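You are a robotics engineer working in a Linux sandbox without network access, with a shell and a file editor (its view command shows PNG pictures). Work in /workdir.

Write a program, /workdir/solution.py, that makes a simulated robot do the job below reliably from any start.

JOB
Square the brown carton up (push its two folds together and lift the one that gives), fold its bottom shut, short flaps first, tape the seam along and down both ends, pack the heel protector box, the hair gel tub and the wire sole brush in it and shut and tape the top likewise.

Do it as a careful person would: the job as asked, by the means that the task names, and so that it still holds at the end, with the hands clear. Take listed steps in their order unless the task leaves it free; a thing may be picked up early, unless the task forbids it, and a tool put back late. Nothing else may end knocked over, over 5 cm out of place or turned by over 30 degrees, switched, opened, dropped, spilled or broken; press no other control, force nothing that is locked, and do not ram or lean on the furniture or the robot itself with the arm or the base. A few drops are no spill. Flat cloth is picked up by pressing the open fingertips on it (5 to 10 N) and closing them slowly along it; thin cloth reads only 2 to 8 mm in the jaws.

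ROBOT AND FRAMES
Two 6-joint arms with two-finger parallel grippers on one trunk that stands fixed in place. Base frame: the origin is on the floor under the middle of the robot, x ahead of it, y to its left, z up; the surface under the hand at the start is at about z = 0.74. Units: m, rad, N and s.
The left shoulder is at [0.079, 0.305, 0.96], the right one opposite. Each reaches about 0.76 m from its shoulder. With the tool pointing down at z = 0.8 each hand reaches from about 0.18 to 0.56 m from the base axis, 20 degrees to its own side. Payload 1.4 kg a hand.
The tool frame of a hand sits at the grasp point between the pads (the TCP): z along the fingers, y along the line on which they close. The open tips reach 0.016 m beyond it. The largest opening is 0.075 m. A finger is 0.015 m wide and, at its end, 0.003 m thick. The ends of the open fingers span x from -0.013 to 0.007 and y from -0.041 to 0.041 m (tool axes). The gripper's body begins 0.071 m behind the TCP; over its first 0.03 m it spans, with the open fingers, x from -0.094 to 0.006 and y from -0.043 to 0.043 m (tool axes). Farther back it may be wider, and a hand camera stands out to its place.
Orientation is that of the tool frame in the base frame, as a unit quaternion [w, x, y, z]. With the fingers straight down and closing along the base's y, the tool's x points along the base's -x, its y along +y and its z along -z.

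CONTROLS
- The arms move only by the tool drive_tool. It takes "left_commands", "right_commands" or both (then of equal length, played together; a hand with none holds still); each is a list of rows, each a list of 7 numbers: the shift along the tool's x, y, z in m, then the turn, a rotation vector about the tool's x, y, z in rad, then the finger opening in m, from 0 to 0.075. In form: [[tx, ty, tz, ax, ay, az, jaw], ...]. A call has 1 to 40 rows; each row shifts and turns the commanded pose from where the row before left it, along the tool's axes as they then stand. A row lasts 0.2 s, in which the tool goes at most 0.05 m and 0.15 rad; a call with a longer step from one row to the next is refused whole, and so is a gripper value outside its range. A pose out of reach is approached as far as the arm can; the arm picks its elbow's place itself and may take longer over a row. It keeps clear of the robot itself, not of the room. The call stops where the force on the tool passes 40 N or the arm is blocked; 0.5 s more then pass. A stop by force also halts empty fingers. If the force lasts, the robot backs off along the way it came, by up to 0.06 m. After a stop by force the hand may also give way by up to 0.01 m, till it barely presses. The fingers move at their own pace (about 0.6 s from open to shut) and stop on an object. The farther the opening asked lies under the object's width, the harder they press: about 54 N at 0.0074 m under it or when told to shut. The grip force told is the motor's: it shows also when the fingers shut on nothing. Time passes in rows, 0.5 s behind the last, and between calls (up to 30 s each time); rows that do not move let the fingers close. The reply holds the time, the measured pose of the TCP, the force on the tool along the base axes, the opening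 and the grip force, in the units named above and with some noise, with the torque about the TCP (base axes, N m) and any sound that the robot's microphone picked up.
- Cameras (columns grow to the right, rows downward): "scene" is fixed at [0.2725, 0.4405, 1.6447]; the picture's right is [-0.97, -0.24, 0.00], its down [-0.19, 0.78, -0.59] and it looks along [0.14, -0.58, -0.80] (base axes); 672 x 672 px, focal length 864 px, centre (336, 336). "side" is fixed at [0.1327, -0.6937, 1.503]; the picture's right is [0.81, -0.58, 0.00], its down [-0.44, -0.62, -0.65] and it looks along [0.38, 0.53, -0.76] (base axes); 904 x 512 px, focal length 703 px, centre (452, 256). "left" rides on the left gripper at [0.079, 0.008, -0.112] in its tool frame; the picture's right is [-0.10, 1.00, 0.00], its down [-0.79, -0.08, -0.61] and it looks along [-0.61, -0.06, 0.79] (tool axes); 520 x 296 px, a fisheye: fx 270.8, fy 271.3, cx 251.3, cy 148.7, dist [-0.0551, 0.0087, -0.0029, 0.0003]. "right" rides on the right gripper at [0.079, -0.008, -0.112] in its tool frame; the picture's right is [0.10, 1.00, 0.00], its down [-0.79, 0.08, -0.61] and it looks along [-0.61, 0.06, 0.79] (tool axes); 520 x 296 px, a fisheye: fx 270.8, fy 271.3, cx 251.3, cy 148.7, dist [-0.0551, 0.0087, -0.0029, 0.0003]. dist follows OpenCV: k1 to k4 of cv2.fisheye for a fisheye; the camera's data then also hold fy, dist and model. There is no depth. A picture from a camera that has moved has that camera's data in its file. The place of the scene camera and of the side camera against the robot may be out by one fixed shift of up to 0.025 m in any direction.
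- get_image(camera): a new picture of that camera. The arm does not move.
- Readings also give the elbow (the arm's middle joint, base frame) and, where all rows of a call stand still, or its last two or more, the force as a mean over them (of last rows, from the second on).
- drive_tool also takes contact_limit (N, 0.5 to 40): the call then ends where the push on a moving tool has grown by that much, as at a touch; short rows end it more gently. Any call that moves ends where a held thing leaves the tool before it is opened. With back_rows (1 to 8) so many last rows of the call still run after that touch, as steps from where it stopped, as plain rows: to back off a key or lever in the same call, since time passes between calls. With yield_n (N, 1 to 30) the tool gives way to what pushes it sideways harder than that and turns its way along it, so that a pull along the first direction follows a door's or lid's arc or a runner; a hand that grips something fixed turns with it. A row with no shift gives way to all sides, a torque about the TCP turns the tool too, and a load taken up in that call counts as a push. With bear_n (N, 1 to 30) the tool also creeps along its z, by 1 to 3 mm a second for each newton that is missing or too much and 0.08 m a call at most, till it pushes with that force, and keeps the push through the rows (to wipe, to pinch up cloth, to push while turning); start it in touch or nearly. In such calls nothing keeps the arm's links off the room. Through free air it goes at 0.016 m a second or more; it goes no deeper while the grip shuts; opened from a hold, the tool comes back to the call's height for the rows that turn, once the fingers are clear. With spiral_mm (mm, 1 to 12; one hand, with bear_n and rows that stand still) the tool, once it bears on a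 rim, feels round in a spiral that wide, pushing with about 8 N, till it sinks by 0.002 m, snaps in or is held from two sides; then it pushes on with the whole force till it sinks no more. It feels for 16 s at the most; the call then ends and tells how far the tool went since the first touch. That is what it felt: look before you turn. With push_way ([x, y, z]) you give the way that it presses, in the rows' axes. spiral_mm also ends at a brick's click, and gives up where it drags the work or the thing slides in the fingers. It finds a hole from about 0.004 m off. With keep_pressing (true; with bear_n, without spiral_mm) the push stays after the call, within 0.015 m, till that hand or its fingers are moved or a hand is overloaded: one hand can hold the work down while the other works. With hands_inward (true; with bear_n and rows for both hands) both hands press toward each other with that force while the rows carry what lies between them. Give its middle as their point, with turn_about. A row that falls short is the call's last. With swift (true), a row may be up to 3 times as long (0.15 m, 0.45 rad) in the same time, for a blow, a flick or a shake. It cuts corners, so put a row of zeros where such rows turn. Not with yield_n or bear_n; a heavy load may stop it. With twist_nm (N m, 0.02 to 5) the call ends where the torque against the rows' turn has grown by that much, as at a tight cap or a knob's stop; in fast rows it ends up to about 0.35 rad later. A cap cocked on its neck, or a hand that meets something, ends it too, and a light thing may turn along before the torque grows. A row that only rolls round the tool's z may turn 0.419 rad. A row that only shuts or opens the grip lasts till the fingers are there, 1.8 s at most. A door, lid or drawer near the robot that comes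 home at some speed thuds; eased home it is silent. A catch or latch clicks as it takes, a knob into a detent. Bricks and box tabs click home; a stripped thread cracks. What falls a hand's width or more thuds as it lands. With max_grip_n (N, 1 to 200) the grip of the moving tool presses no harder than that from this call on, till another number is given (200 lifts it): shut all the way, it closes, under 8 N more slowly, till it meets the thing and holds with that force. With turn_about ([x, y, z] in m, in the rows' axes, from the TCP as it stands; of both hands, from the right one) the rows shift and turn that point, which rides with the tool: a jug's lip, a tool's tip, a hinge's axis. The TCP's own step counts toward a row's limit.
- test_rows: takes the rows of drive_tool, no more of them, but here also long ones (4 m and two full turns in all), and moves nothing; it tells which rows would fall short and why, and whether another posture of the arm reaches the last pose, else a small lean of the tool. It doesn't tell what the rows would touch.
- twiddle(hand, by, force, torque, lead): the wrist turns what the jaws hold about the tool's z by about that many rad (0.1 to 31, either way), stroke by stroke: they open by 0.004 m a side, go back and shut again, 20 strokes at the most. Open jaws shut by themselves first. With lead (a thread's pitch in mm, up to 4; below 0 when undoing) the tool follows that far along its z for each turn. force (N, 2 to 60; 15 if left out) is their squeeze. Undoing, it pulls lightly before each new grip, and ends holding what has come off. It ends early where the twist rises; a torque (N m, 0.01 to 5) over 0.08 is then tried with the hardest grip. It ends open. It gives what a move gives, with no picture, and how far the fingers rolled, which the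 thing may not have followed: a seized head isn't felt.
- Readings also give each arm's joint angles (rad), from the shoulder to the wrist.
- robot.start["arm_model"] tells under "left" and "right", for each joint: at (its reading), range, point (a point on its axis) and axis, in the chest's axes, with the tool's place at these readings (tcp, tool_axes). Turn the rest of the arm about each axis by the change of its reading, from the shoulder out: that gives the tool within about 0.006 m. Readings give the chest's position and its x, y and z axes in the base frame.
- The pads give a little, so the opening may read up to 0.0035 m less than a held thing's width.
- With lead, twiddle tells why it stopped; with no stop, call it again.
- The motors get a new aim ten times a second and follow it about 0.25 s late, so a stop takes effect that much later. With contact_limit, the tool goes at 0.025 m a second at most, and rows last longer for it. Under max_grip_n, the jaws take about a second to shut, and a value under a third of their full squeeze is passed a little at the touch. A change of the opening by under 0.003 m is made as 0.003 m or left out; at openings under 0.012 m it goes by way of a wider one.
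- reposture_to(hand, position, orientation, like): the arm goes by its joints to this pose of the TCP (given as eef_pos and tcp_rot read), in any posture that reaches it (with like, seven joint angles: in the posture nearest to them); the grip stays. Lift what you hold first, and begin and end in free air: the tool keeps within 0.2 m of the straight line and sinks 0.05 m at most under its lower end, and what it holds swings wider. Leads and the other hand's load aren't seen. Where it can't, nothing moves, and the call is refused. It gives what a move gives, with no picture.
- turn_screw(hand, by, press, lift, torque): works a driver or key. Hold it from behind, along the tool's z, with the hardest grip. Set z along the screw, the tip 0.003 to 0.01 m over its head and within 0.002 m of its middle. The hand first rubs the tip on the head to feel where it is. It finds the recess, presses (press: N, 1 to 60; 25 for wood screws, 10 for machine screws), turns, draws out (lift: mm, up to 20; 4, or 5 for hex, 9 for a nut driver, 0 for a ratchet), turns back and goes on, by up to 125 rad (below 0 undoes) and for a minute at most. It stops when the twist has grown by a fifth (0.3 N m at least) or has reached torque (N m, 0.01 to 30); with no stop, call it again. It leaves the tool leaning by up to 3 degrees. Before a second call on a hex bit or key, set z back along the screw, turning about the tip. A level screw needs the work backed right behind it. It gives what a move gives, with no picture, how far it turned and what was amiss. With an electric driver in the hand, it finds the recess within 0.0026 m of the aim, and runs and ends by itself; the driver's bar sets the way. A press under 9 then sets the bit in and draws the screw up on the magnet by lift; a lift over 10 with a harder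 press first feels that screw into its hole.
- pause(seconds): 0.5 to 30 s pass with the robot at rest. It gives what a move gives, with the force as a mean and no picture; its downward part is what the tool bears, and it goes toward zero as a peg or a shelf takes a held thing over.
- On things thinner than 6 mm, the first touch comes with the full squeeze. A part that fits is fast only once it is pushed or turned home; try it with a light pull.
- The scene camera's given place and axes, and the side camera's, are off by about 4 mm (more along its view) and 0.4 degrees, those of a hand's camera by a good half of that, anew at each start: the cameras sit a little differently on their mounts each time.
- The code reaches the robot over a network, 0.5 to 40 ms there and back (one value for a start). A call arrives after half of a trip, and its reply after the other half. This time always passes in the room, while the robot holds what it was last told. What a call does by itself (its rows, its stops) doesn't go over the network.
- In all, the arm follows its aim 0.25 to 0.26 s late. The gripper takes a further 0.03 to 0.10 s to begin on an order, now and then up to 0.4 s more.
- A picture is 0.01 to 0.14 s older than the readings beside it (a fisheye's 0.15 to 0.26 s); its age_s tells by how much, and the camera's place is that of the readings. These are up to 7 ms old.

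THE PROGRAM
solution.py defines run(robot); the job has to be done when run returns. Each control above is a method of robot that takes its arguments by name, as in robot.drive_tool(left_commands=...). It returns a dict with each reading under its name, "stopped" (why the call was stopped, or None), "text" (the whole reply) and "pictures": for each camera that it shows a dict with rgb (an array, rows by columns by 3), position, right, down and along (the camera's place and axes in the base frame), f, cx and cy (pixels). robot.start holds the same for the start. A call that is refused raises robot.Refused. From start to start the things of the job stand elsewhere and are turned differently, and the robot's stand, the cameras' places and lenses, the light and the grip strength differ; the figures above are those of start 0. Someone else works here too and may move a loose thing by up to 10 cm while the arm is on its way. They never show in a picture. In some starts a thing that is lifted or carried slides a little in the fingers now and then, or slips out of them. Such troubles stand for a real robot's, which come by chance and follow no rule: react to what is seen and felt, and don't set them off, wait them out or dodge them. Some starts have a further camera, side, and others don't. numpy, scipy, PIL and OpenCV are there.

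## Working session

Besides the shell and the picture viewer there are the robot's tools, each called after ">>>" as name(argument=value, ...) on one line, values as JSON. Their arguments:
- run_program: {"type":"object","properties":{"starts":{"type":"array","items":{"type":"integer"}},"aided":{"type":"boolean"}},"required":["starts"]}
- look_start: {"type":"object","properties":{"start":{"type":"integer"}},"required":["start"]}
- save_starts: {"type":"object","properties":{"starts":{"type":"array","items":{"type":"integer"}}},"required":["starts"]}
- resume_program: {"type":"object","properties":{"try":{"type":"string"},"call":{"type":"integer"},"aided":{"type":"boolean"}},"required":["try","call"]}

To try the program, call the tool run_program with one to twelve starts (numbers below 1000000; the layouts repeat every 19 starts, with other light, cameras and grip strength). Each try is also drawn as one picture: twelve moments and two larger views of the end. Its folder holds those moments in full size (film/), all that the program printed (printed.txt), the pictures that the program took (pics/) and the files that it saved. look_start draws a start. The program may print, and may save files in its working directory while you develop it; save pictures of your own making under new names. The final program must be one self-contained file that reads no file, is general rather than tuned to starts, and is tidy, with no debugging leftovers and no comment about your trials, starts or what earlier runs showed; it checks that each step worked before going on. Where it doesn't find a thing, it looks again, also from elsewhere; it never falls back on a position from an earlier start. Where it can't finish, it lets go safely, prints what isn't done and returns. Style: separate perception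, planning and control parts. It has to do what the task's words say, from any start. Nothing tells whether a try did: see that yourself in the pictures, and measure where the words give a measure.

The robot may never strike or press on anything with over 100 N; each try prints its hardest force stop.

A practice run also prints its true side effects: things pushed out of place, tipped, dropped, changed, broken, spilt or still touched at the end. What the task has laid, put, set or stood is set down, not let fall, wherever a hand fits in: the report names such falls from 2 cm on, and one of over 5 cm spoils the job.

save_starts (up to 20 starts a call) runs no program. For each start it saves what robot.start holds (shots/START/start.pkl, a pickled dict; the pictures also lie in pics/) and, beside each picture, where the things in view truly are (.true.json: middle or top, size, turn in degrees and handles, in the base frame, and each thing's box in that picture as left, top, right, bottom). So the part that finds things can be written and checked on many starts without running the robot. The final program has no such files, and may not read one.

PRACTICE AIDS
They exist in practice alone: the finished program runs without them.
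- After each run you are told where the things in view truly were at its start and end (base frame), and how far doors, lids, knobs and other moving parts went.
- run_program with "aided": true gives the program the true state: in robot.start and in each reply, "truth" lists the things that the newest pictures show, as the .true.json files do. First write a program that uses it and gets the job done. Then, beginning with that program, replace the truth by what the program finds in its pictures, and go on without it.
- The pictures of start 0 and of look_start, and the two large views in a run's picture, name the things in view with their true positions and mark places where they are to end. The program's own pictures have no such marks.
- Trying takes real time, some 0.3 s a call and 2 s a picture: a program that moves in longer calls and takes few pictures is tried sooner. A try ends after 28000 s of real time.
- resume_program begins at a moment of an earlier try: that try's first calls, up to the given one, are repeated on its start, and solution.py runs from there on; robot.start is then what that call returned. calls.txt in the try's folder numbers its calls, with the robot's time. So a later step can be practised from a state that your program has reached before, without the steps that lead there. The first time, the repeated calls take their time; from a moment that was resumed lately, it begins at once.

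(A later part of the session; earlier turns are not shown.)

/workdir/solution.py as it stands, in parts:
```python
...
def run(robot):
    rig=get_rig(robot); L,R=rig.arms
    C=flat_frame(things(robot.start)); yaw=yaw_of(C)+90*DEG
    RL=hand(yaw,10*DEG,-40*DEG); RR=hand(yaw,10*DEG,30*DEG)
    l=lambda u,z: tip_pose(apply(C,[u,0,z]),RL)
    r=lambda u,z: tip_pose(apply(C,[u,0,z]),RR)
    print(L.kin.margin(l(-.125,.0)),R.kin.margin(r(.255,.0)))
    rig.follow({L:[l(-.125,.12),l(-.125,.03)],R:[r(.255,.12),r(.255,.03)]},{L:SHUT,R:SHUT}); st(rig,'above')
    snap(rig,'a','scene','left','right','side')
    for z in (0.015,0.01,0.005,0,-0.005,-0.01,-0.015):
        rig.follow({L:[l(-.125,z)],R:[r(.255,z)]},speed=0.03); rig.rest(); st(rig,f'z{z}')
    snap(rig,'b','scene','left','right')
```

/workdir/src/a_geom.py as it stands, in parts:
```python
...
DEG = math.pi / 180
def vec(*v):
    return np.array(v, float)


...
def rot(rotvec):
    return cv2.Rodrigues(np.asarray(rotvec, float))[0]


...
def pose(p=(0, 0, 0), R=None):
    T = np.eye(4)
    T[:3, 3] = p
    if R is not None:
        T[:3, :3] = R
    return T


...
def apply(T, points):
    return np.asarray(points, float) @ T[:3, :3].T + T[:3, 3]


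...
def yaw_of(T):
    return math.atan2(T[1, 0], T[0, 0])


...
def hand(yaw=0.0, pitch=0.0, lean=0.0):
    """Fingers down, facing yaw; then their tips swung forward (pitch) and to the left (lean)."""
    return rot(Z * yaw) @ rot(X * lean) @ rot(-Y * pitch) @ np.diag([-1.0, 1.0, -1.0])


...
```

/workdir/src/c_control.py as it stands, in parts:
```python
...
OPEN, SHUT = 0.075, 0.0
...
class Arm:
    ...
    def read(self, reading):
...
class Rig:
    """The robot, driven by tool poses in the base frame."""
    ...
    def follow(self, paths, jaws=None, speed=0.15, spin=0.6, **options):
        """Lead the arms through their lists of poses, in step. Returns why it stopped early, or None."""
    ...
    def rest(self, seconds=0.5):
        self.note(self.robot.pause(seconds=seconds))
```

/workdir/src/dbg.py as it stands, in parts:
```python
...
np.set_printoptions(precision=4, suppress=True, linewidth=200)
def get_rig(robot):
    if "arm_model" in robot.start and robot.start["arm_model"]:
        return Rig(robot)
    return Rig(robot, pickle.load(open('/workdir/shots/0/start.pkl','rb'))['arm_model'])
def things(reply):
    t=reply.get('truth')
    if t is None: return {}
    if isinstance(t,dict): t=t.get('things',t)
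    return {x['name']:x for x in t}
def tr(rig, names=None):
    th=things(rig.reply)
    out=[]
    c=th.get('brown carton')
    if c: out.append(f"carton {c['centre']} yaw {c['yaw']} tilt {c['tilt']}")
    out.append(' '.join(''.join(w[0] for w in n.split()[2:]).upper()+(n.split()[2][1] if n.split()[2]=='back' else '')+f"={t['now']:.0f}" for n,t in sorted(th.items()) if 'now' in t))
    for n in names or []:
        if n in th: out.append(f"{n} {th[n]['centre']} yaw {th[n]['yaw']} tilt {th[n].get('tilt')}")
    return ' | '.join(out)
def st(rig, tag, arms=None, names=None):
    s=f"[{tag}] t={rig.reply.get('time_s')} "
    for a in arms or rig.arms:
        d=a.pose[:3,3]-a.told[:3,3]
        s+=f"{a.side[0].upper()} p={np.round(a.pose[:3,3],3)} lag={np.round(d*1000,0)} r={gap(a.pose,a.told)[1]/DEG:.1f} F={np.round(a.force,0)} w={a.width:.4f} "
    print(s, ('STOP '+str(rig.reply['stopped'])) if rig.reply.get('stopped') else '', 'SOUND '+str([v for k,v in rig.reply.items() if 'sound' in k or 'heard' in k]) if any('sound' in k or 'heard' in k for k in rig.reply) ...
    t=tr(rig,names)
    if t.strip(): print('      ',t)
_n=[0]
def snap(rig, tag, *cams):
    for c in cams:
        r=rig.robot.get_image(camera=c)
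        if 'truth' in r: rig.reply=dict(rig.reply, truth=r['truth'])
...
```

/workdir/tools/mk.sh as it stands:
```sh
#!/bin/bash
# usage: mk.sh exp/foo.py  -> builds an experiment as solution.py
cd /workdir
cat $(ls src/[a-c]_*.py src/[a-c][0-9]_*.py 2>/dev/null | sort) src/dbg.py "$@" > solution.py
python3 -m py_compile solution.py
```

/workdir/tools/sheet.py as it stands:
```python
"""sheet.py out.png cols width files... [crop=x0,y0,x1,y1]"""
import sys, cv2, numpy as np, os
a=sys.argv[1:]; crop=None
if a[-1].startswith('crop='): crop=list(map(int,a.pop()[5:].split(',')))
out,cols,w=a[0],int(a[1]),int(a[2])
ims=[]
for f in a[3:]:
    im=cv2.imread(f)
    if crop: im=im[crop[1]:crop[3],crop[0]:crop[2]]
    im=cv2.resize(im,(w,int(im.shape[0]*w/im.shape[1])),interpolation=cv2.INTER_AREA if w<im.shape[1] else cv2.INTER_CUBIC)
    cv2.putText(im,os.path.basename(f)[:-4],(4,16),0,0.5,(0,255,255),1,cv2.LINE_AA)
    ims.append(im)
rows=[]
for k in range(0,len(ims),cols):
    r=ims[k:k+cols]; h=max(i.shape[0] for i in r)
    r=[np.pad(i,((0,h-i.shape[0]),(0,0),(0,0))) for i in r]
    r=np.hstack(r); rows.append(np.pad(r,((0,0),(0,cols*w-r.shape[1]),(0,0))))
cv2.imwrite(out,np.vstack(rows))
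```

>>> run_program(starts=[15], aided=true)

```text
start 15: the program ran to its end; ended at 17 s after 22 calls; force stops 0; side effects: none; picture: runs/003_start15/film.png
truly, at the start (base frame, m): brown carton middle [0.442, -0.12, 0.742], turned -86.0 degrees; heel protector box middle [0.568, 0.175, 0.764], turned 72.0 degrees; brown carton inside top [0.4, -0.123, 0.808], turned -86.0 degrees; hair gel tub middle [0.475, 0.141, 0.766], turned 69.0 degrees; wire sole brush middle [0.416, 0.207, 0.761], turned 66.0 degrees; brown carton left bottom flap middle [0.362, -0.09, 0.748], turned to 0.0 degrees (shut 90.0, open 0.0); brown carton front bottom flap middle [0.361, -0.125, 0.742], turned to 0.0 degrees (shut 90.0, open 0.0); brown carton left wall middle [0.44, -0.085, 0.748], turned to 2.0 degrees (shut 90.0, open 0.0); goods board middle [0.492, 0.177, 0.744], turned 69.0 degrees; brown carton back bottom flap middle [0.369, -0.255, 0.75], turned to 0.0 degrees (shut 90.0, open 0.0); brown carton right bottom flap middle [0.375, -0.29, 0.744], turned to -0.0 degrees (shut 90.0, open 0.0); brown carton back wall middle [0.45, -0.25, 0.75], turned to 178.0 degrees (shut 90.0, open 0.0); brown carton left top flap middle [0.517, -0.08, 0.748], turned to 0.0 degrees (shut 90.0, open 0.0); brown carton front top flap middle [0.523, -0.115, 0.742], turned to 0.0 degrees (shut 90.0, open 0.0); brown carton right wall middle [0.452, -0.285, 0.744], turned to 2.0 degrees (shut 90.0, open 0.0); brown carton back top flap middle [0.531, -0.245, 0.75], turned to 0.0 degrees (shut 90.0, open 0.0)
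truly, at the end (base frame, m): brown carton middle [0.442, -0.12, 0.742], turned -86.0 degrees; heel protector box middle [0.568, 0.175, 0.764], turned 72.0 degrees; brown carton inside top [0.4, -0.123, 0.808], turned -86.0 degrees; hair gel tub middle [0.475, 0.141, 0.766], turned 69.0 degrees; wire sole brush middle [0.416, 0.207, 0.761], turned 66.0 degrees; brown carton right wall middle [0.452, -0.285, 0.744], turned to 2.0 degrees (shut 90.0, open 0.0); brown carton left wall middle [0.44, -0.085, 0.748], turned to 2.0 degrees (shut 90.0, open 0.0); red tape gun middle [0.48, -0.496, 0.769], turned 6.0 degrees; brown carton right bottom flap middle [0.375, -0.29, 0.744], turned to -0.0 degrees (shut 90.0, open 0.0); brown carton left top flap middle [0.517, -0.08, 0.748], turned to 0.0 degrees (shut 90.0, open 0.0); brown carton left bottom flap middle [0.362, -0.09, 0.748], turned to 0.0 degrees (shut 90.0, open 0.0); brown carton back wall middle [0.45, -0.25, 0.75], turned to 178.0 degrees (shut 90.0, open 0.0); brown carton back top flap middle [0.531, -0.245, 0.75], turned to 0.0 degrees (shut 90.0, open 0.0); brown carton back bottom flap middle [0.369, -0.255, 0.75], turned to 0.0 degrees (shut 90.0, open 0.0); brown carton front top flap middle [0.523, -0.115, 0.742], turned to 0.0 degrees (shut 90.0, open 0.0); brown carton front bottom flap middle [0.361, -0.125, 0.742], turned to 0.0 degrees (shut 90.0, open 0.0)
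truly, parts that move: brown carton left bottom flap turns from 90 (shut) to 0 (open) degrees: 0 at the start, 0 to 0 on the way, 0 at the end; brown carton front bottom flap turns from 90 (shut) to 0 (open) degrees: 0 at the start, 0 to 0 on the way, 0 at the end; brown carton left wall turns from 90 (shut) to 0 (open) degrees: 2 at the start, 2 to 2 on the way, 2 at the end; brown carton back bottom flap turns from 90 (shut) to 0 (open) degrees: 0 at the start, 0 to 0 on the way, 0 at the end; brown carton right bottom flap turns from 90 (shut) to 0 (open) degrees: -0 at the start, -0 to -0 on the way, -0 at the end; brown carton back wall turns from 90 (shut) to 0 (open) degrees: 178 at the start, 178 to 178 on the way, 178 at the end; brown carton left top flap turns from 90 (shut) to 0 (open) degrees: 0 at the start, 0 to 0 on the way, 0 at the end; brown carton front top flap turns from 90 (shut) to 0 (open) degrees: 0 at the start, 0 to 0 on the way, 0 at the end
1.0459928906526852 0.6827131349931739
[above] t=3.4 L p=[0.432 0.016 0.787] lag=[2. 1. 5.] r=0.6 F=[1. 0. 3.] w=0.0000 R p=[ 0.458 -0.382  0.786] lag=[0. 0. 2.] r=0.4 F=[ 3. -2.  1.] w=0.0000   
       carton [0.442, -0.12, 0.742] yaw -86.0 tilt 0 | BBFa=0 BTFa=0 BWa=178 FTF=0 LBF=0 LTF=0 LW=2 RBF=-0 RTF=-0 RW=2
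[z0.015] t=5.8 L p=[0.431 0.015 0.771] lag=[2. 0. 4.] r=0.6 F=[0. 0. 1.] w=0.0000 R p=[ 0.458 -0.383  0.771] lag=[ 1. -0.  3.] r=0.4 F=[ 0. -0.  1.] w=0.0000   
       carton [0.442, -0.12, 0.742] yaw -86.0 tilt 0 | BBFa=0 BTFa=0 BWa=178 FBF=0 FTF=0 LBF=0 LTF=0 LW=2 RBF=-0 RW=2
[z0.01] t=7.6 L p=[0.431 0.015 0.764] lag=[1. 0. 2.] r=0.4 F=[ 0. -0.  1.] w=0.0000 R p=[ 0.458 -0.383  0.767] lag=[ 1. -0.  3.] r=0.4 F=[0. 0. 1.] w=0.0000   
       carton [0.442, -0.12, 0.742] yaw -86.0 tilt 0 | BBFa=0 BTFa=0 BWa=178 FBF=0 FTF=0 LBF=0 LTF=0 LW=2 RBF=-0 RW=2
[z0.005] t=9.4 L p=[0.431 0.015 0.76 ] lag=[ 1. -0.  3.] r=0.5 F=[-1.  0.  1.] w=0.0000 R p=[ 0.458 -0.383  0.762] lag=[ 1. -1.  4.] r=0.4 F=[-0.  0.  1.] w=0.0000   
       carton [0.442, -0.12, 0.742] yaw -86.0 tilt 0 | BBFa=0 BTFa=0 BWa=178 FBF=0 FTF=0 LBF=0 LTF=0 LW=2 RBF=-0 RW=2
[z0] t=11.2 L p=[0.43  0.015 0.754] lag=[1. 0. 2.] r=0.4 F=[-2.  1.  1.] w=0.0000 R p=[ 0.458 -0.382  0.757] lag=[1. 0. 3.] r=0.4 F=[-0.  0.  1.] w=0.0000   
       carton [0.442, -0.12, 0.742] yaw -86.0 tilt 0 | BBFa=0 BTFa=0 BWa=178 FBF=0 FTF=0 LBF=0 LTF=0 LW=2 RBF=-0 RW=2
[z-0.005] t=13.0 L p=[0.43  0.015 0.754] lag=[1. 0. 7.] r=0.3 F=[-3.  2.  4.] w=0.0000 R p=[ 0.459 -0.383  0.755] lag=[ 1. -1.  6.] r=0.5 F=[-1.  0.  3.] w=0.0000   
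       carton [0.442, -0.12, 0.742] yaw -86.0 tilt 0 | BBFa=0 BTFa=0 BWa=178 FBF=0 FTF=0 LBF=0 LTF=0 LW=2 RBF=-0 RW=2
[z-0.01] t=14.8 L p=[0.43  0.015 0.753] lag=[ 0. -0. 11.] r=0.5 F=[-3.  3.  5.] w=0.0000 R p=[ 0.459 -0.383  0.754] lag=[ 1. -1. 11.] r=0.4 F=[-1. -0.  4.] w=0.0000   
       carton [0.442, -0.12, 0.742] yaw -86.0 tilt 0 | BBFa=0 BTFa=0 BWa=178 FBF=0 FTF=0 LBF=0 LTF=0 LW=2 RBF=-0 RW=2
[z-0.015] t=16.5 L p=[0.43  0.014 0.753] lag=[ 1. -0. 16.] r=1.1 F=[-4.  5.  8.] w=0.0000 R p=[ 0.459 -0.383  0.754] lag=[ 2. -1. 15.] r=0.3 F=[-3.  0.  6.] w=0.0000   
       carton [0.442, -0.12, 0.742] yaw -86.0 tilt 0 | BBFa=0 BTFa=0 BWa=178 FBF=0 FTF=0 LBF=0 LTF=0 LW=2 RBF=-0 RW=2
```

```bash
cd /workdir/runs/003_start15; ls; python3 ../../tools/sheet.py /workdir/tmp/s.png 2 800 s001*.png s004*.png s006*.png s007*.png
```

```text
calls.txt
film
film.png
pics
printed.txt
s001_a_scene.pkl
s001_a_scene.png
s002_a_left.pkl
s002_a_left.png
s003_a_right.pkl
s003_a_right.png
s004_a_side.pkl
s004_a_side.png
s005_b_scene.pkl
s005_b_scene.png
s006_b_left.pkl
s006_b_left.png
s007_b_right.pkl
s007_b_right.png
solution.py
```

View /workdir/tmp/s.png

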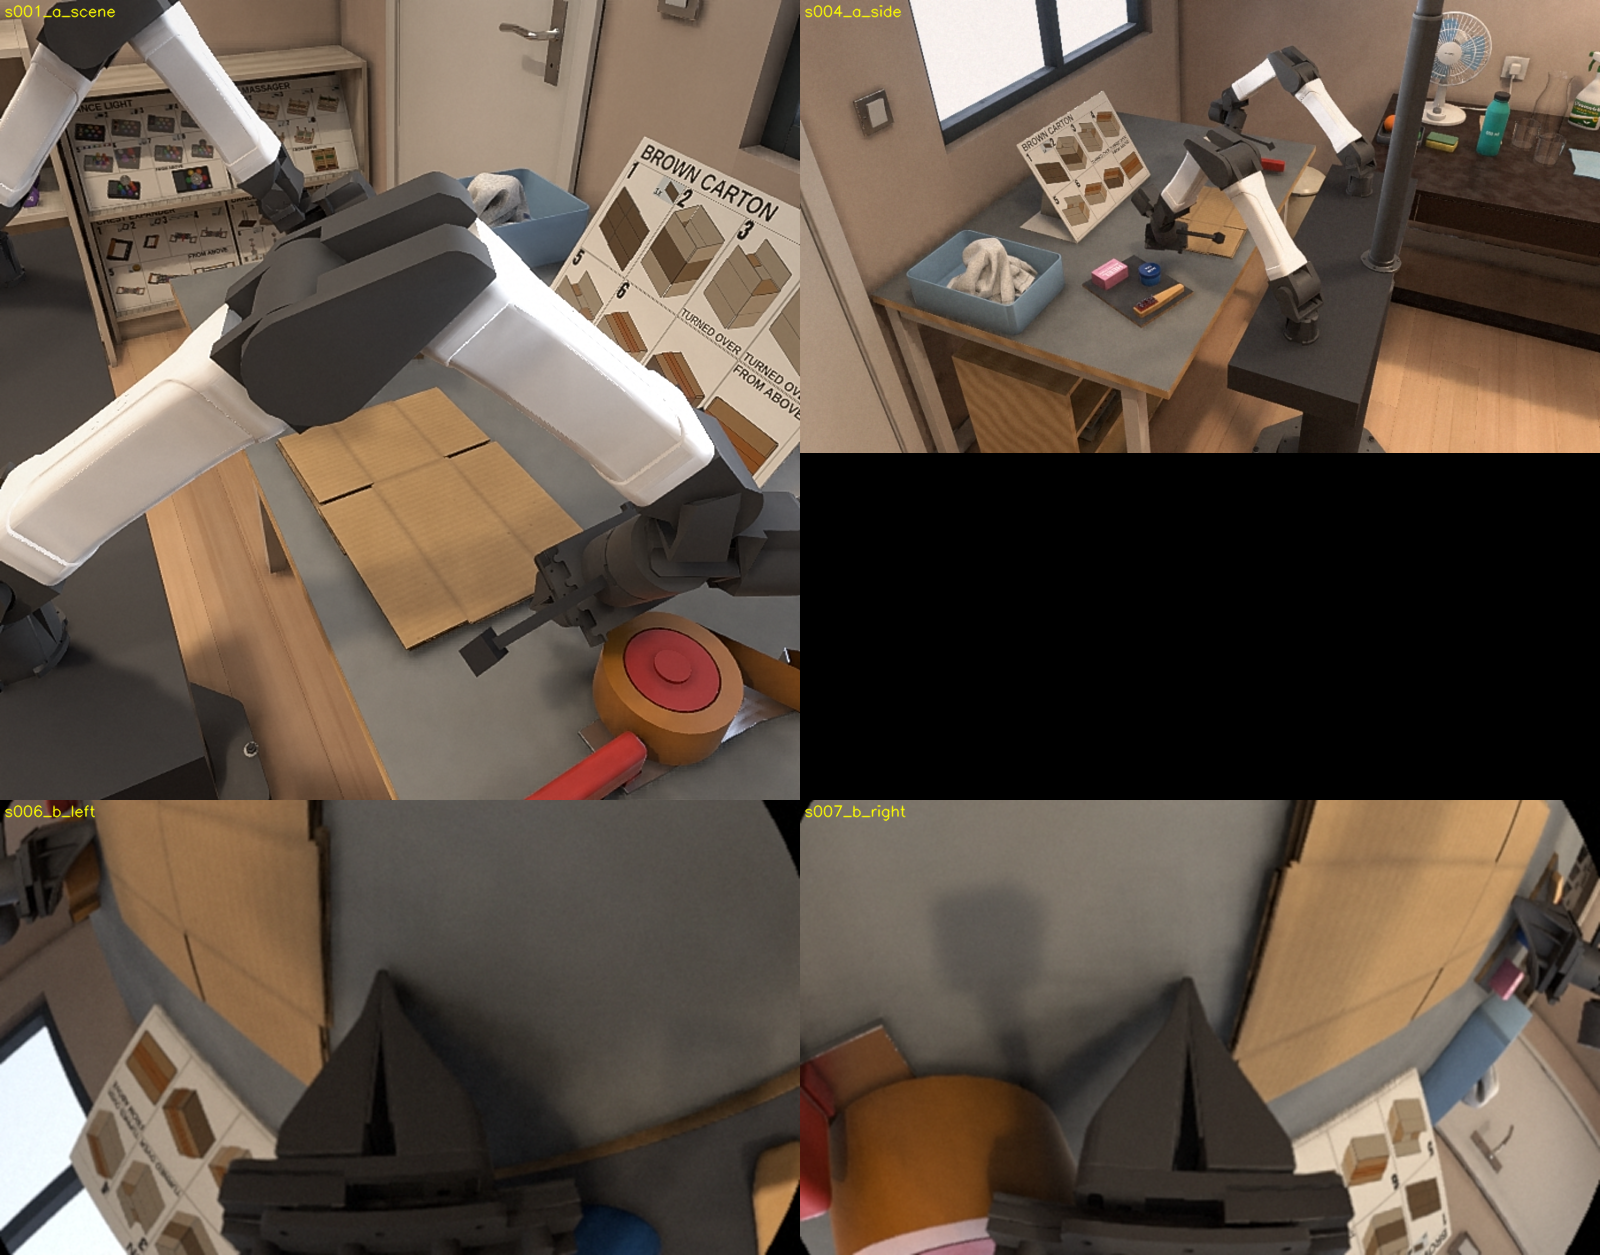

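```bash
cd /workdir; mkdir -p states; python3 - <<'E'
s=open('src/dbg.py').read()
a=s.index('def get_rig'); b=s.index('def things')
s=s[:a]+'''MEM={}
def _key(r):
    return '/workdir/states/'+'_'.join(str(v) for v in [r['time_s'],*r['left_eef_pos'],*r['right_eef_pos']])+'.pkl'
def mark(rig,tag=''):
    """remember the bookkeeping so that a try can be resumed here"""
    rig.rest()
    pickle.dump(dict(told=[a.told for a in rig.arms],jaw=[a.jaw for a in rig.arms],mem=MEM),open(_key(rig.reply),'wb'))
    print('MARK',tag,'t',rig.reply['time_s'],'call',rig.robot.n)
class Counter:
    def __init__(s,r): s._r=r; s.n=0; s.start=r.start; s.Refused=r.Refused
    def __getattr__(s,k):
        f=getattr(s._r,k)
        def g(**kw):
            s.n+=1
            return f(**kw)
        return g
def get_rig(robot):
    robot=Counter(robot)
    rig=Rig(robot, robot.start.get('arm_model') or pickle.load(open('/workdir/shots/0/start.pkl','rb'))['arm_model'])
    if os.path.exists(_key(robot.start)):
        d=pickle.load(open(_key(robot.start),'rb'))
        for a,t,j in zip(rig.arms,d['told'],d['jaw']): a.told=t; a.jaw=j
        MEM.update(d['mem']); robot.n=MEM.get('n',0)
        print('resumed')
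    return rig
def tip_pose(p,R):
    return pose(np.array(p)-0.016*R[:,2],R)
def flat_frame(th):
    c=th['brown carton']
    return pose([c['centre'][0],c['centre'][1],0.74],rot(Z*c['yaw']*DEG))
'''+s[b:]
s=s.replace("    rig.rest()\n    pickle.dump(dict(told","    rig.rest(); MEM['n']=rig.robot.n\n    pickle.dump(dict(told")
a=s.index('def tr('); b=s.index('_n=[0]')
s=s[:a]+'''def tr(rig, names=None):
    th=things(rig.reply)
    out=[]
    c=th.get('brown carton')
    if c: out.append(f"C{c['centre']} y{c['yaw']:.0f} t{c['tilt']}".replace(', ',' '))
    g=lambda n: f"{th['brown carton '+n]['now']:.0f}" if 'brown carton '+n in th else '?'
    if th:
        out.append('W '+g('left wall')+' '+g('right wall'))
        for e in ('bottom','top'): out.append(e[0]+' '+' '.join(g(f'{s} {e} flap') for s in ('left','right','front','back')))
    for n in names or []:
        if n in th: out.append(f"{n.split()[-1]} {th[n]['centre']} y{th[n]['yaw']} t{th[n].get('tilt')}".replace(', ',' '))
    return '|'.join(out)
def I(v,k=1): return '('+' '.join(f'{x*k:.0f}' for x in v)+')'
def st(rig, tag, arms=None, names=None):
    s=f"[{tag}] "
    for a in (rig.arms if arms is None else arms):
        d=a.pose[:3,3]-a.told[:3,3]
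        s+=f"{a.side[0].upper()}{I(a.pose[:3,3],1000)} lag{I(d,1000)} F{I(a.force)} "
    extra=[v for k,v in rig.reply.items() if 'sound' in k or 'heard' in k or 'micro' in k]
    print(s+tr(rig,names), ('STOP '+str(rig.reply['stopped'])[:80]) if rig.reply.get('stopped') else '', extra or '')
'''+s[b:]
open('src/dbg.py','w').write(s)
E
cat > exp/e1.py <<'E'
def run(robot):
    rig=get_rig(robot); L,R=rig.arms
    C=flat_frame(things(robot.start)); yaw=yaw_of(C)+90*DEG
    RL=hand(yaw,10*DEG,-40*DEG); RR=hand(yaw,10*DEG,30*DEG)
    l=lambda u,z: tip_pose(apply(C,[u,0,z]),RL)
    r=lambda u,z: tip_pose(apply(C,[u,0,z]),RR)
    rig.follow({L:[l(-.115,.12),l(-.115,.02)],R:[r(.245,.12),r(.245,.02)]},{L:SHUT,R:SHUT})
    rig.follow({L:[l(-.115,-.004)],R:[r(.245,-.002)]},speed=0.03)
    snap(rig,'b','side','scene'); MEM['C']=C; mark(rig)
    for d in (0.0,0.01,0.02,0.03):
        rig.follow({L:[l(-.1+d,-.004)],R:[r(.23-d,0)]},speed=0.03); st(rig,f'd{d}')
    snap(rig,'c','left','right')
    for z in (0.01,0.02,0.03,0.05):
        rig.follow({R:[r(.23-d,z)]},speed=0.03); st(rig,f'z{z}')
    snap(rig,'d','scene','left','right')
E
tools/mk.sh exp/e1.py
```

```text
(no output)
```

>>> run_program(starts=[15], aided=true)

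```text
start 15: the program ran to its end; ended at 15 s after 18 calls; force stops 0; side effects: carton is still touched; carton right is still touched; picture: runs/004_start15/film.png
truly, at the start (base frame, m): brown carton middle [0.442, -0.12, 0.742], turned -86.0 degrees; heel protector box middle [0.568, 0.175, 0.764], turned 72.0 degrees; brown carton inside top [0.4, -0.123, 0.808], turned -86.0 degrees; hair gel tub middle [0.475, 0.141, 0.766], turned 69.0 degrees; wire sole brush middle [0.416, 0.207, 0.761], turned 66.0 degrees; brown carton left bottom flap middle [0.362, -0.09, 0.748], turned to 0.0 degrees (shut 90.0, open 0.0); brown carton front bottom flap middle [0.361, -0.125, 0.742], turned to 0.0 degrees (shut 90.0, open 0.0); brown carton left wall middle [0.44, -0.085, 0.748], turned to 2.0 degrees (shut 90.0, open 0.0); goods board middle [0.492, 0.177, 0.744], turned 69.0 degrees; brown carton back bottom flap middle [0.369, -0.255, 0.75], turned to 0.0 degrees (shut 90.0, open 0.0); brown carton right bottom flap middle [0.375, -0.29, 0.744], turned to -0.0 degrees (shut 90.0, open 0.0); brown carton back wall middle [0.45, -0.25, 0.75], turned to 178.0 degrees (shut 90.0, open 0.0); brown carton left top flap middle [0.517, -0.08, 0.748], turned to 0.0 degrees (shut 90.0, open 0.0); brown carton front top flap middle [0.523, -0.115, 0.742], turned to 0.0 degrees (shut 90.0, open 0.0); brown carton right wall middle [0.452, -0.285, 0.744], turned to 2.0 degrees (shut 90.0, open 0.0); brown carton back top flap middle [0.531, -0.245, 0.75], turned to 0.0 degrees (shut 90.0, open 0.0)
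truly, at the end (base frame, m): brown carton middle [0.447, -0.123, 0.754], turned -86.0 degrees; heel protector box middle [0.568, 0.175, 0.764], turned 72.0 degrees; brown carton inside top [0.405, -0.118, 0.82], turned -86.0 degrees; hair gel tub middle [0.475, 0.141, 0.766], turned 69.0 degrees; wire sole brush middle [0.416, 0.207, 0.761], turned 66.0 degrees; brown carton right wall middle [0.458, -0.286, 0.776], turned to 2.0 degrees (shut 90.0, open 0.0); brown carton left wall middle [0.445, -0.088, 0.756], turned to 2.0 degrees (shut 90.0, open 0.0); brown carton left top flap middle [0.522, -0.082, 0.756], turned to 0.0 degrees (shut 90.0, open 0.0); brown carton right bottom flap middle [0.381, -0.291, 0.777], turned to -0.0 degrees (shut 90.0, open 0.0); brown carton back wall middle [0.456, -0.251, 0.778], turned to 178.0 degrees (shut 90.0, open 0.0); brown carton left bottom flap middle [0.368, -0.093, 0.756], turned to 0.0 degrees (shut 90.0, open 0.0); brown carton front top flap middle [0.528, -0.118, 0.754], turned to 0.0 degrees (shut 90.0, open 0.0); brown carton back bottom flap middle [0.375, -0.256, 0.779], turned to 0.0 degrees (shut 90.0, open 0.0); brown carton back top flap middle [0.537, -0.245, 0.778], turned to 0.0 degrees (shut 90.0, open 0.0); brown carton front bottom flap middle [0.366, -0.128, 0.754], turned to 0.0 degrees (shut 90.0, open 0.0); red tape gun middle [0.48, -0.496, 0.769], turned 6.0 degrees
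truly, parts that move: brown carton left bottom flap turns from 90 (shut) to 0 (open) degrees: 0 at the start, 0 to 0 on the way, 0 at the end; brown carton front bottom flap turns from 90 (shut) to 0 (open) degrees: 0 at the start, 0 to 0 on the way, 0 at the end; brown carton left wall turns from 90 (shut) to 0 (open) degrees: 2 at the start, 2 to 2 on the way, 2 at the end; brown carton back bottom flap turns from 90 (shut) to 0 (open) degrees: 0 at the start, 0 to 0 on the way, 0 at the end; brown carton right bottom flap turns from 90 (shut) to 0 (open) degrees: -0 at the start, -0 to -0 on the way, -0 at the end; brown carton back wall turns from 90 (shut) to 0 (open) degrees: 178 at the start, 178 to 178 on the way, 178 at the end; brown carton left top flap turns from 90 (shut) to 0 (open) degrees: 0 at the start, 0 to 0 on the way, 0 at the end; brown carton front top flap turns from 90 (shut) to 0 (open) degrees: 0 at the start, 0 to 0 on the way, 0 at the end
MARK  t 6.1 call 5
[d0.0] L(433 -6 754) lag(2 4 6) F(-3 2 3) R(458 -363 755) lag(2 -5 1) F(2 -2 0) C[0.442 -0.12 0.742] y-86 t0|W 2 2|b 0 -0 0 0|t 0 ? 0 0  
[d0.01] L(434 -12 754) lag(2 8 6) F(-4 7 4) R(457 -356 755) lag(2 -9 1) F(2 -4 1) C[0.442 -0.12 0.742] y-86 t0|W 2 2|b 0 -0 0 0|t 0 ? 0 0  
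[d0.02] L(434 -13 754) lag(1 17 6) F(-8 12 8) R(458 -355 755) lag(3 -18 1) F(0 -7 2) C[0.442 -0.12 0.742] y-86 t0|W 2 2|b 0 -0 0 0|t 0 ? 0 0  
[d0.03] L(436 -15 754) lag(2 25 6) F(-6 14 10) R(458 -355 755) lag(4 -27 1) F(-1 -8 2) C[0.443 -0.12 0.742] y-87 t0|W 2 2|b 0 -0 0 0|t 0 ? 0 0  
[z0.01] L(438 -17 754) lag(5 23 6) F(-3 10 8) R(459 -357 757) lag(6 -29 -6) F(4 -9 -1) C[0.446 -0.123 0.742] y-87 t0|W 2 2|b 0 -0 0 0|t 0 ? 0 0  
[z0.02] L(439 -18 754) lag(5 22 6) F(-5 11 8) R(463 -357 766) lag(9 -29 -7) F(1 -7 -1) C[0.447 -0.124 0.745] y-86 t2|W 2 2|b 0 -0 0 0|t 0 ? 0 0  
[z0.03] L(439 -18 754) lag(5 22 6) F(-4 10 8) R(462 -357 776) lag(8 -29 -7) F(-0 -6 -1) C[0.447 -0.124 0.748] y-86 t3|W 2 2|b 0 -0 0 0|t 0 ? 0 0  
[z0.05] L(439 -18 754) lag(5 22 6) F(-4 11 8) R(462 -355 796) lag(8 -27 -8) F(1 -6 -2) C[0.447 -0.123 0.754] y-86 t7|W 2 2|b 0 -0 0 0|t 0 ? 0 0
```

```bash
cd /workdir; head -7 runs/004_start15/calls.txt; cat > exp/e2.py <<'E'
def run(robot):
    rig=get_rig(robot); L,R=rig.arms
    C=MEM['C']; yaw=yaw_of(C)+90*DEG
    RL=hand(yaw,10*DEG,-40*DEG); RR=hand(yaw,10*DEG,30*DEG)
    l=lambda u,z: tip_pose(apply(C,[u,0,z]),RL)
    r=lambda u,z: tip_pose(apply(C,[u,0,z]),RR)
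    for d in (0.02,0.03,0.04,0.05,0.06,0.07,0.08,0.09):
        rig.follow({L:[l(-.1+d*0.7,-.004)],R:[r(.23-d,0.008)]},speed=0.03); st(rig,f'd{d}')
        if np.linalg.norm(L.pose[:3,3]-R.pose[:3,3])<0.325: break
    snap(rig,'d','scene','left','right','side')
E
tools/mk.sh exp/e2.py
```

```text
1 3.6 s drive_tool
2 4.9 s drive_tool
3 5.0 s get_image
4 5.0 s get_image
5 6.1 s pause
6 7.3 s drive_tool
7 8.2 s drive_tool
```

>>> resume_program(try="004_start15", call=5, aided=true)

```text
start 15: the program crashed; ended at 6 s after 0 calls; force stops 0; side effects: none; picture: runs/005_start15/film.png
truly, at the start (base frame, m): brown carton middle [0.442, -0.12, 0.742], turned -86.0 degrees; heel protector box middle [0.568, 0.175, 0.764], turned 72.0 degrees; brown carton inside top [0.4, -0.123, 0.808], turned -86.0 degrees; hair gel tub middle [0.475, 0.141, 0.766], turned 69.0 degrees; wire sole brush middle [0.416, 0.207, 0.761], turned 66.0 degrees; brown carton left bottom flap middle [0.362, -0.09, 0.748], turned to 0.0 degrees (shut 90.0, open 0.0); brown carton front bottom flap middle [0.361, -0.125, 0.742], turned to 0.0 degrees (shut 90.0, open 0.0); brown carton left wall middle [0.44, -0.085, 0.748], turned to 2.0 degrees (shut 90.0, open 0.0); goods board middle [0.492, 0.177, 0.744], turned 69.0 degrees; brown carton back bottom flap middle [0.369, -0.255, 0.75], turned to 0.0 degrees (shut 90.0, open 0.0); brown carton right bottom flap middle [0.375, -0.29, 0.744], turned to -0.0 degrees (shut 90.0, open 0.0); brown carton back wall middle [0.45, -0.25, 0.75], turned to 178.0 degrees (shut 90.0, open 0.0); brown carton left top flap middle [0.517, -0.08, 0.748], turned to 0.0 degrees (shut 90.0, open 0.0); brown carton front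 top flap middle [0.523, -0.115, 0.742], turned to 0.0 degrees (shut 90.0, open 0.0); brown carton right wall middle [0.452, -0.285, 0.744], turned to 2.0 degrees (shut 90.0, open 0.0); brown carton back top flap middle [0.531, -0.245, 0.75], turned to 0.0 degrees (shut 90.0, open 0.0)
truly, at the end (base frame, m): brown carton middle [0.442, -0.12, 0.742], turned -86.0 degrees; heel protector box middle [0.568, 0.175, 0.764], turned 72.0 degrees; brown carton inside top [0.4, -0.123, 0.808], turned -86.0 degrees; hair gel tub middle [0.475, 0.141, 0.766], turned 69.0 degrees; wire sole brush middle [0.416, 0.207, 0.761], turned 66.0 degrees; brown carton right wall middle [0.452, -0.285, 0.744], turned to 2.0 degrees (shut 90.0, open 0.0); brown carton left wall middle [0.44, -0.085, 0.748], turned to 2.0 degrees (shut 90.0, open 0.0); brown carton right bottom flap middle [0.375, -0.29, 0.744], turned to -0.0 degrees (shut 90.0, open 0.0); brown carton left top flap middle [0.517, -0.08, 0.748], turned to 0.0 degrees (shut 90.0, open 0.0); brown carton left bottom flap middle [0.362, -0.09, 0.748], turned to 0.0 degrees (shut 90.0, open 0.0); brown carton back wall middle [0.45, -0.25, 0.75], turned to 178.0 degrees (shut 90.0, open 0.0); red tape gun middle [0.48, -0.496, 0.769], turned 6.0 degrees; brown carton back bottom flap middle [0.369, -0.255, 0.75], turned to 0.0 degrees (shut 90.0, open 0.0); brown carton back top flap middle [0.531, -0.245, 0.75], turned to 0.0 degrees (shut 90.0, open 0.0); brown carton front top flap middle [0.523, -0.115, 0.742], turned to 0.0 degrees (shut 90.0, open 0.0); brown carton front bottom flap middle [0.361, -0.125, 0.742], turned to 0.0 degrees (shut 90.0, open 0.0)
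truly, parts that move: brown carton left bottom flap turns from 90 (shut) to 0 (open) degrees: 0 at the start, 0 to 0 on the way, 0 at the end; brown carton front bottom flap turns from 90 (shut) to 0 (open) degrees: 0 at the start, 0 to 0 on the way, 0 at the end; brown carton left wall turns from 90 (shut) to 0 (open) degrees: 2 at the start, 2 to 2 on the way, 2 at the end; brown carton back bottom flap turns from 90 (shut) to 0 (open) degrees: 0 at the start, 0 to 0 on the way, 0 at the end; brown carton right bottom flap turns from 90 (shut) to 0 (open) degrees: -0 at the start, -0 to -0 on the way, -0 at the end; brown carton back wall turns from 90 (shut) to 0 (open) degrees: 178 at the start, 178 to 178 on the way, 178 at the end; brown carton left top flap turns from 90 (shut) to 0 (open) degrees: 0 at the start, 0 to 0 on the way, 0 at the end; brown carton front top flap turns from 90 (shut) to 0 (open) degrees: 0 at the start, 0 to 0 on the way, 0 at the end
Traceback (most recent call last):
  File "solution.py", line 307, in run
    C=MEM['C']; yaw=yaw_of(C)+90*DEG
      ~~~^^^^^
KeyError: 'C'
```

```bash
cd /workdir; ls states; cat runs/005_start15/calls.txt; ls runs/005_start15
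```

```text
6.1_0.4311_0.0053_0.7541_0.4569_-0.3728_0.7548.pkl
1 3.6 s drive_tool
2 4.9 s drive_tool
3 5.0 s get_image
4 5.0 s get_image
5 6.1 s pause
calls.txt
film
film.png
printed.txt
solution.py
```

```bash
cd /workdir; python3 - <<'E'
s=open('src/dbg.py').read()
s=s.replace('''    if os.path.exists(_key(robot.start)):
        d=pickle.load(open(_key(robot.start),'rb'))
''','''    r=robot.start; now=np.array([r['time_s'],*r['left_eef_pos'],*r['right_eef_pos']])
    cand=sorted((np.linalg.norm((np.array(f[:-4].split('_'),float)-now)*([0.002]+[1]*6)),-os.path.getmtime('/workdir/states/'+f),f) for f in os.listdir('/workdir/states'))
    if r['time_s']>0: print('resume at',now,'nearest',cand[0][0])
    if r['time_s']>0 and cand[0][0]<0.03:
        d=pickle.load(open('/workdir/states/'+cand[0][2],'rb'))
''')
s=s.replace("        print('resumed')\n","")
open('src/dbg.py','w').write(s)
E
tools/mk.sh exp/e2.py
```

```text
(no output)
```

>>> resume_program(try="004_start15", call=5, aided=true)

```text
start 15: the program ran to its end; ended at 15 s after 12 calls; force stops 0; side effects: carton is still touched; carton right is still touched; picture: runs/006_start15/film.png
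truly, at the start (base frame, m): brown carton middle [0.442, -0.12, 0.742], turned -86.0 degrees; heel protector box middle [0.568, 0.175, 0.764], turned 72.0 degrees; brown carton inside top [0.4, -0.123, 0.808], turned -86.0 degrees; hair gel tub middle [0.475, 0.141, 0.766], turned 69.0 degrees; wire sole brush middle [0.416, 0.207, 0.761], turned 66.0 degrees; brown carton left bottom flap middle [0.362, -0.09, 0.748], turned to 0.0 degrees (shut 90.0, open 0.0); brown carton front bottom flap middle [0.361, -0.125, 0.742], turned to 0.0 degrees (shut 90.0, open 0.0); brown carton left wall middle [0.44, -0.085, 0.748], turned to 2.0 degrees (shut 90.0, open 0.0); goods board middle [0.492, 0.177, 0.744], turned 69.0 degrees; brown carton back bottom flap middle [0.369, -0.255, 0.75], turned to 0.0 degrees (shut 90.0, open 0.0); brown carton right bottom flap middle [0.375, -0.29, 0.744], turned to -0.0 degrees (shut 90.0, open 0.0); brown carton back wall middle [0.45, -0.25, 0.75], turned to 178.0 degrees (shut 90.0, open 0.0); brown carton left top flap middle [0.517, -0.08, 0.748], turned to 0.0 degrees (shut 90.0, open 0.0); brown carton front top flap middle [0.523, -0.115, 0.742], turned to 0.0 degrees (shut 90.0, open 0.0); brown carton right wall middle [0.452, -0.285, 0.744], turned to 2.0 degrees (shut 90.0, open 0.0); brown carton back top flap middle [0.531, -0.245, 0.75], turned to 0.0 degrees (shut 90.0, open 0.0)
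truly, at the end (base frame, m): brown carton middle [0.459, -0.126, 0.742], turned -83.0 degrees; heel protector box middle [0.568, 0.175, 0.764], turned 72.0 degrees; brown carton inside top [0.418, -0.131, 0.809], turned -83.0 degrees; hair gel tub middle [0.475, 0.141, 0.766], turned 69.0 degrees; wire sole brush middle [0.416, 0.207, 0.761], turned 66.0 degrees; brown carton right wall middle [0.48, -0.29, 0.744], turned to 2.0 degrees (shut 90.0, open 0.0); brown carton left wall middle [0.455, -0.091, 0.748], turned to 2.0 degrees (shut 90.0, open 0.0); brown carton right bottom flap middle [0.403, -0.299, 0.744], turned to -0.0 degrees (shut 90.0, open 0.0); brown carton left top flap middle [0.532, -0.081, 0.748], turned to 0.0 degrees (shut 90.0, open 0.0); brown carton back wall middle [0.476, -0.255, 0.75], turned to 178.0 degrees (shut 90.0, open 0.0); brown carton left bottom flap middle [0.378, -0.101, 0.748], turned to 0.0 degrees (shut 90.0, open 0.0); brown carton back bottom flap middle [0.395, -0.265, 0.75], turned to 0.0 degrees (shut 90.0, open 0.0); red tape gun middle [0.48, -0.496, 0.769], turned 6.0 degrees; brown carton front top flap middle [0.54, -0.116, 0.742], turned to 0.0 degrees (shut 90.0, open 0.0); brown carton back top flap middle [0.556, -0.245, 0.75], turned to 0.0 degrees (shut 90.0, open 0.0); brown carton front bottom flap middle [0.379, -0.136, 0.742], turned to 0.0 degrees (shut 90.0, open 0.0)
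truly, parts that move: brown carton left bottom flap turns from 90 (shut) to 0 (open) degrees: 0 at the start, 0 to 0 on the way, 0 at the end; brown carton front bottom flap turns from 90 (shut) to 0 (open) degrees: 0 at the start, 0 to 0 on the way, 0 at the end; brown carton left wall turns from 90 (shut) to 0 (open) degrees: 2 at the start, 2 to 2 on the way, 2 at the end; brown carton back bottom flap turns from 90 (shut) to 0 (open) degrees: 0 at the start, 0 to 0 on the way, 0 at the end; brown carton right bottom flap turns from 90 (shut) to 0 (open) degrees: -0 at the start, -0 to -0 on the way, -0 at the end; brown carton back wall turns from 90 (shut) to 0 (open) degrees: 178 at the start, 178 to 178 on the way, 178 at the end; brown carton left top flap turns from 90 (shut) to 0 (open) degrees: 0 at the start, 0 to 0 on the way, 0 at the end; brown carton front top flap turns from 90 (shut) to 0 (open) degrees: 0 at the start, 0 to 0 on the way, 0 at the end
resume at [ 6.1     0.4312  0.005   0.7539  0.4571 -0.3729  0.7548] nearest 0.00043588989435408023
[d0.02] L(436 -9 754) lag(4 15 6) F(-4 9 7) R(459 -351 758) lag(5 -14 -4) F(4 -4 -2) C[0.444 -0.115 0.742] y-86 t0|W 2 2|b 0 -0 0 0|t 0 -0 0 0  
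[d0.03] L(436 -10 754) lag(3 22 6) F(-4 12 8) R(462 -350 756) lag(8 -22 -6) F(3 -6 -2) C[0.445 -0.115 0.742] y-85 t0|W 2 2|b 0 -0 0 0|t 0 -0 0 0  
[d0.04] L(439 -16 754) lag(6 23 6) F(-8 14 10) R(466 -354 756) lag(13 -36 -6) F(0 -8 0) C[0.449 -0.121 0.742] y-85 t0|W 2 2|b 0 -0 ? 0|t 0 -0 0 0  
[d0.05] L(443 -19 754) lag(9 27 6) F(-9 14 11) R(470 -355 756) lag(18 -48 -6) F(3 -11 0) C[0.453 -0.124 0.742] y-85 t0|W 2 2|b 0 -0 ? 0|t 0 -0 0 0  
[d0.06] L(444 -20 754) lag(9 32 6) F(-4 14 10) R(473 -354 756) lag(21 -57 -5) F(2 -13 0) C[0.454 -0.124 0.742] y-84 t0|W 2 2|b 0 -0 ? 0|t 0 -0 0 0  
[d0.07] L(444 -22 755) lag(10 38 7) F(-4 17 12) R(475 -354 756) lag(24 -66 -5) F(1 -14 2) C[0.456 -0.125 0.742] y-84 t0|W 2 2|b 0 -0 ? 0|t 0 -0 0 0  
[d0.08] L(445 -23 755) lag(10 43 7) F(-6 18 13) R(479 -353 756) lag(29 -75 -5) F(3 -16 1) C[0.458 -0.126 0.742] y-84 t0|W 2 2|b 0 -0 ? 0|t 0 -0 0 0  
[d0.09] L(446 -24 755) lag(10 49 7) F(-4 20 14) R(484 -352 756) lag(34 -84 -5) F(2 -17 1) C[0.459 -0.126 0.742] y-83 t0|W 2 2|b 0 -0 ? 0|t 0 -0 0 0
```

```bash
cd /workdir; python3 - <<'E'
s=open('src/dbg.py').read()
s+='''
LOG=[]
_follow=Rig.follow
def _logged(self,*a,**k):
    r=_follow(self,*a,**k)
    LOG.append(dict(t=self.reply['time_s'],stop=r,truth=things(self.reply),**{x.side:dict(told=x.told.copy(),pose=x.pose.copy(),q=x.q.copy(),F=x.force.copy(),M=x.moment.copy(),w=x.width) for x in self.arms}))
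    with open('log.pkl','ab') as f: pickle.dump(LOG[-1],f)
    return r
Rig.follow=_logged
def load_log(d):
    out=[]
    with open(d+'/log.pkl','rb') as f:
        while True:
            try: out.append(pickle.load(f))
            except EOFError: return out
'''
open('src/dbg.py','w').write(s)
E
cat > exp/e3.py <<'E'
def run(robot):
    rig=get_rig(robot); L,R=rig.arms
    C=MEM['C']; yaw=yaw_of(C)+90*DEG
    l0,r0=L.told.copy(),R.told.copy()
    rng=np.random.default_rng(0)
    for k in range(22):
        d=vec(rng.uniform(-.02,.02),rng.uniform(-.01,.03),rng.uniform(-.045,-.02)); w=rng.uniform(-.1,.1,3)
        m=vec(1,-1,1)
        rig.follow({L:[pose(l0[:3,3]+d,rot(w)@l0[:3,:3])],R:[pose(r0[:3,3]+d*m,rot(w)@r0[:3,:3])]},speed=0.1)
        rig.follow({L:[L.told]*4,R:[R.told]*4})
E
tools/mk.sh exp/e3.py
```

```text
(no output)
```

>>> resume_program(try="004_start15", call=5)

```text
start 15: the program ran to its end; ended at 57 s after 44 calls; force stops 0; side effects: none; picture: runs/007_start15/film.png
truly, at the start (base frame, m): brown carton middle [0.442, -0.12, 0.742], turned -86.0 degrees; heel protector box middle [0.568, 0.175, 0.764], turned 72.0 degrees; brown carton inside top [0.4, -0.123, 0.808], turned -86.0 degrees; hair gel tub middle [0.475, 0.141, 0.766], turned 69.0 degrees; wire sole brush middle [0.416, 0.207, 0.761], turned 66.0 degrees; brown carton left bottom flap middle [0.362, -0.09, 0.748], turned to 0.0 degrees (shut 90.0, open 0.0); brown carton front bottom flap middle [0.361, -0.125, 0.742], turned to 0.0 degrees (shut 90.0, open 0.0); brown carton left wall middle [0.44, -0.085, 0.748], turned to 2.0 degrees (shut 90.0, open 0.0); goods board middle [0.492, 0.177, 0.744], turned 69.0 degrees; brown carton back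 bottom flap middle [0.369, -0.255, 0.75], turned to 0.0 degrees (shut 90.0, open 0.0); brown carton right bottom flap middle [0.375, -0.29, 0.744], turned to -0.0 degrees (shut 90.0, open 0.0); brown carton back wall middle [0.45, -0.25, 0.75], turned to 178.0 degrees (shut 90.0, open 0.0); brown carton left top flap middle [0.517, -0.08, 0.748], turned to 0.0 degrees (shut 90.0, open 0.0); brown carton front top flap middle [0.523, -0.115, 0.742], turned to 0.0 degrees (shut 90.0, open 0.0); brown carton right wall middle [0.452, -0.285, 0.744], turned to 2.0 degrees (shut 90.0, open 0.0); brown carton back top flap middle [0.531, -0.245, 0.75], turned to 0.0 degrees (shut 90.0, open 0.0)
truly, at the end (base frame, m): brown carton middle [0.442, -0.12, 0.742], turned -86.0 degrees; heel protector box middle [0.568, 0.175, 0.764], turned 72.0 degrees; brown carton inside top [0.4, -0.123, 0.808], turned -86.0 degrees; hair gel tub middle [0.473, 0.143, 0.766], turned 74.0 degrees; wire sole brush middle [0.416, 0.207, 0.761], turned 66.0 degrees; brown carton left wall middle [0.44, -0.085, 0.748], turned to 2.0 degrees (shut 90.0, open 0.0); brown carton right wall middle [0.452, -0.285, 0.744], turned to 2.0 degrees (shut 90.0, open 0.0); brown carton left top flap middle [0.517, -0.08, 0.748], turned to 0.0 degrees (shut 90.0, open 0.0); brown carton left bottom flap middle [0.362, -0.09, 0.748], turned to 0.0 degrees (shut 90.0, open 0.0); brown carton right bottom flap middle [0.375, -0.29, 0.744], turned to -0.0 degrees (shut 90.0, open 0.0); brown carton back wall middle [0.45, -0.25, 0.75], turned to 178.0 degrees (shut 90.0, open 0.0); brown carton front top flap middle [0.523, -0.115, 0.742], turned to 0.0 degrees (shut 90.0, open 0.0); brown carton back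 top flap middle [0.531, -0.245, 0.75], turned to 0.0 degrees (shut 90.0, open 0.0); red tape gun middle [0.484, -0.528, 0.769], turned -4.0 degrees; brown carton front bottom flap middle [0.361, -0.125, 0.742], turned to 0.0 degrees (shut 90.0, open 0.0); brown carton back bottom flap middle [0.369, -0.255, 0.75], turned to 0.0 degrees (shut 90.0, open 0.0)
truly, parts that move: brown carton left bottom flap turns from 90 (shut) to 0 (open) degrees: 0 at the start, 0 to 0 on the way, 0 at the end; brown carton front bottom flap turns from 90 (shut) to 0 (open) degrees: 0 at the start, 0 to 0 on the way, 0 at the end; brown carton left wall turns from 90 (shut) to 0 (open) degrees: 2 at the start, 2 to 2 on the way, 2 at the end; brown carton back bottom flap turns from 90 (shut) to 0 (open) degrees: 0 at the start, 0 to 0 on the way, 0 at the end; brown carton right bottom flap turns from 90 (shut) to 0 (open) degrees: -0 at the start, -0 to -0 on the way, -0 at the end; brown carton back wall turns from 90 (shut) to 0 (open) degrees: 178 at the start, 178 to 178 on the way, 178 at the end; brown carton left top flap turns from 90 (shut) to 0 (open) degrees: 0 at the start, 0 to 0 on the way, 0 at the end; brown carton front top flap turns from 90 (shut) to 0 (open) degrees: 0 at the start, 0 to 0 on the way, 0 at the end
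resume at [ 6.1     0.4312  0.005   0.7539  0.4571 -0.3729  0.7548] nearest 0.00043588989435408023
```

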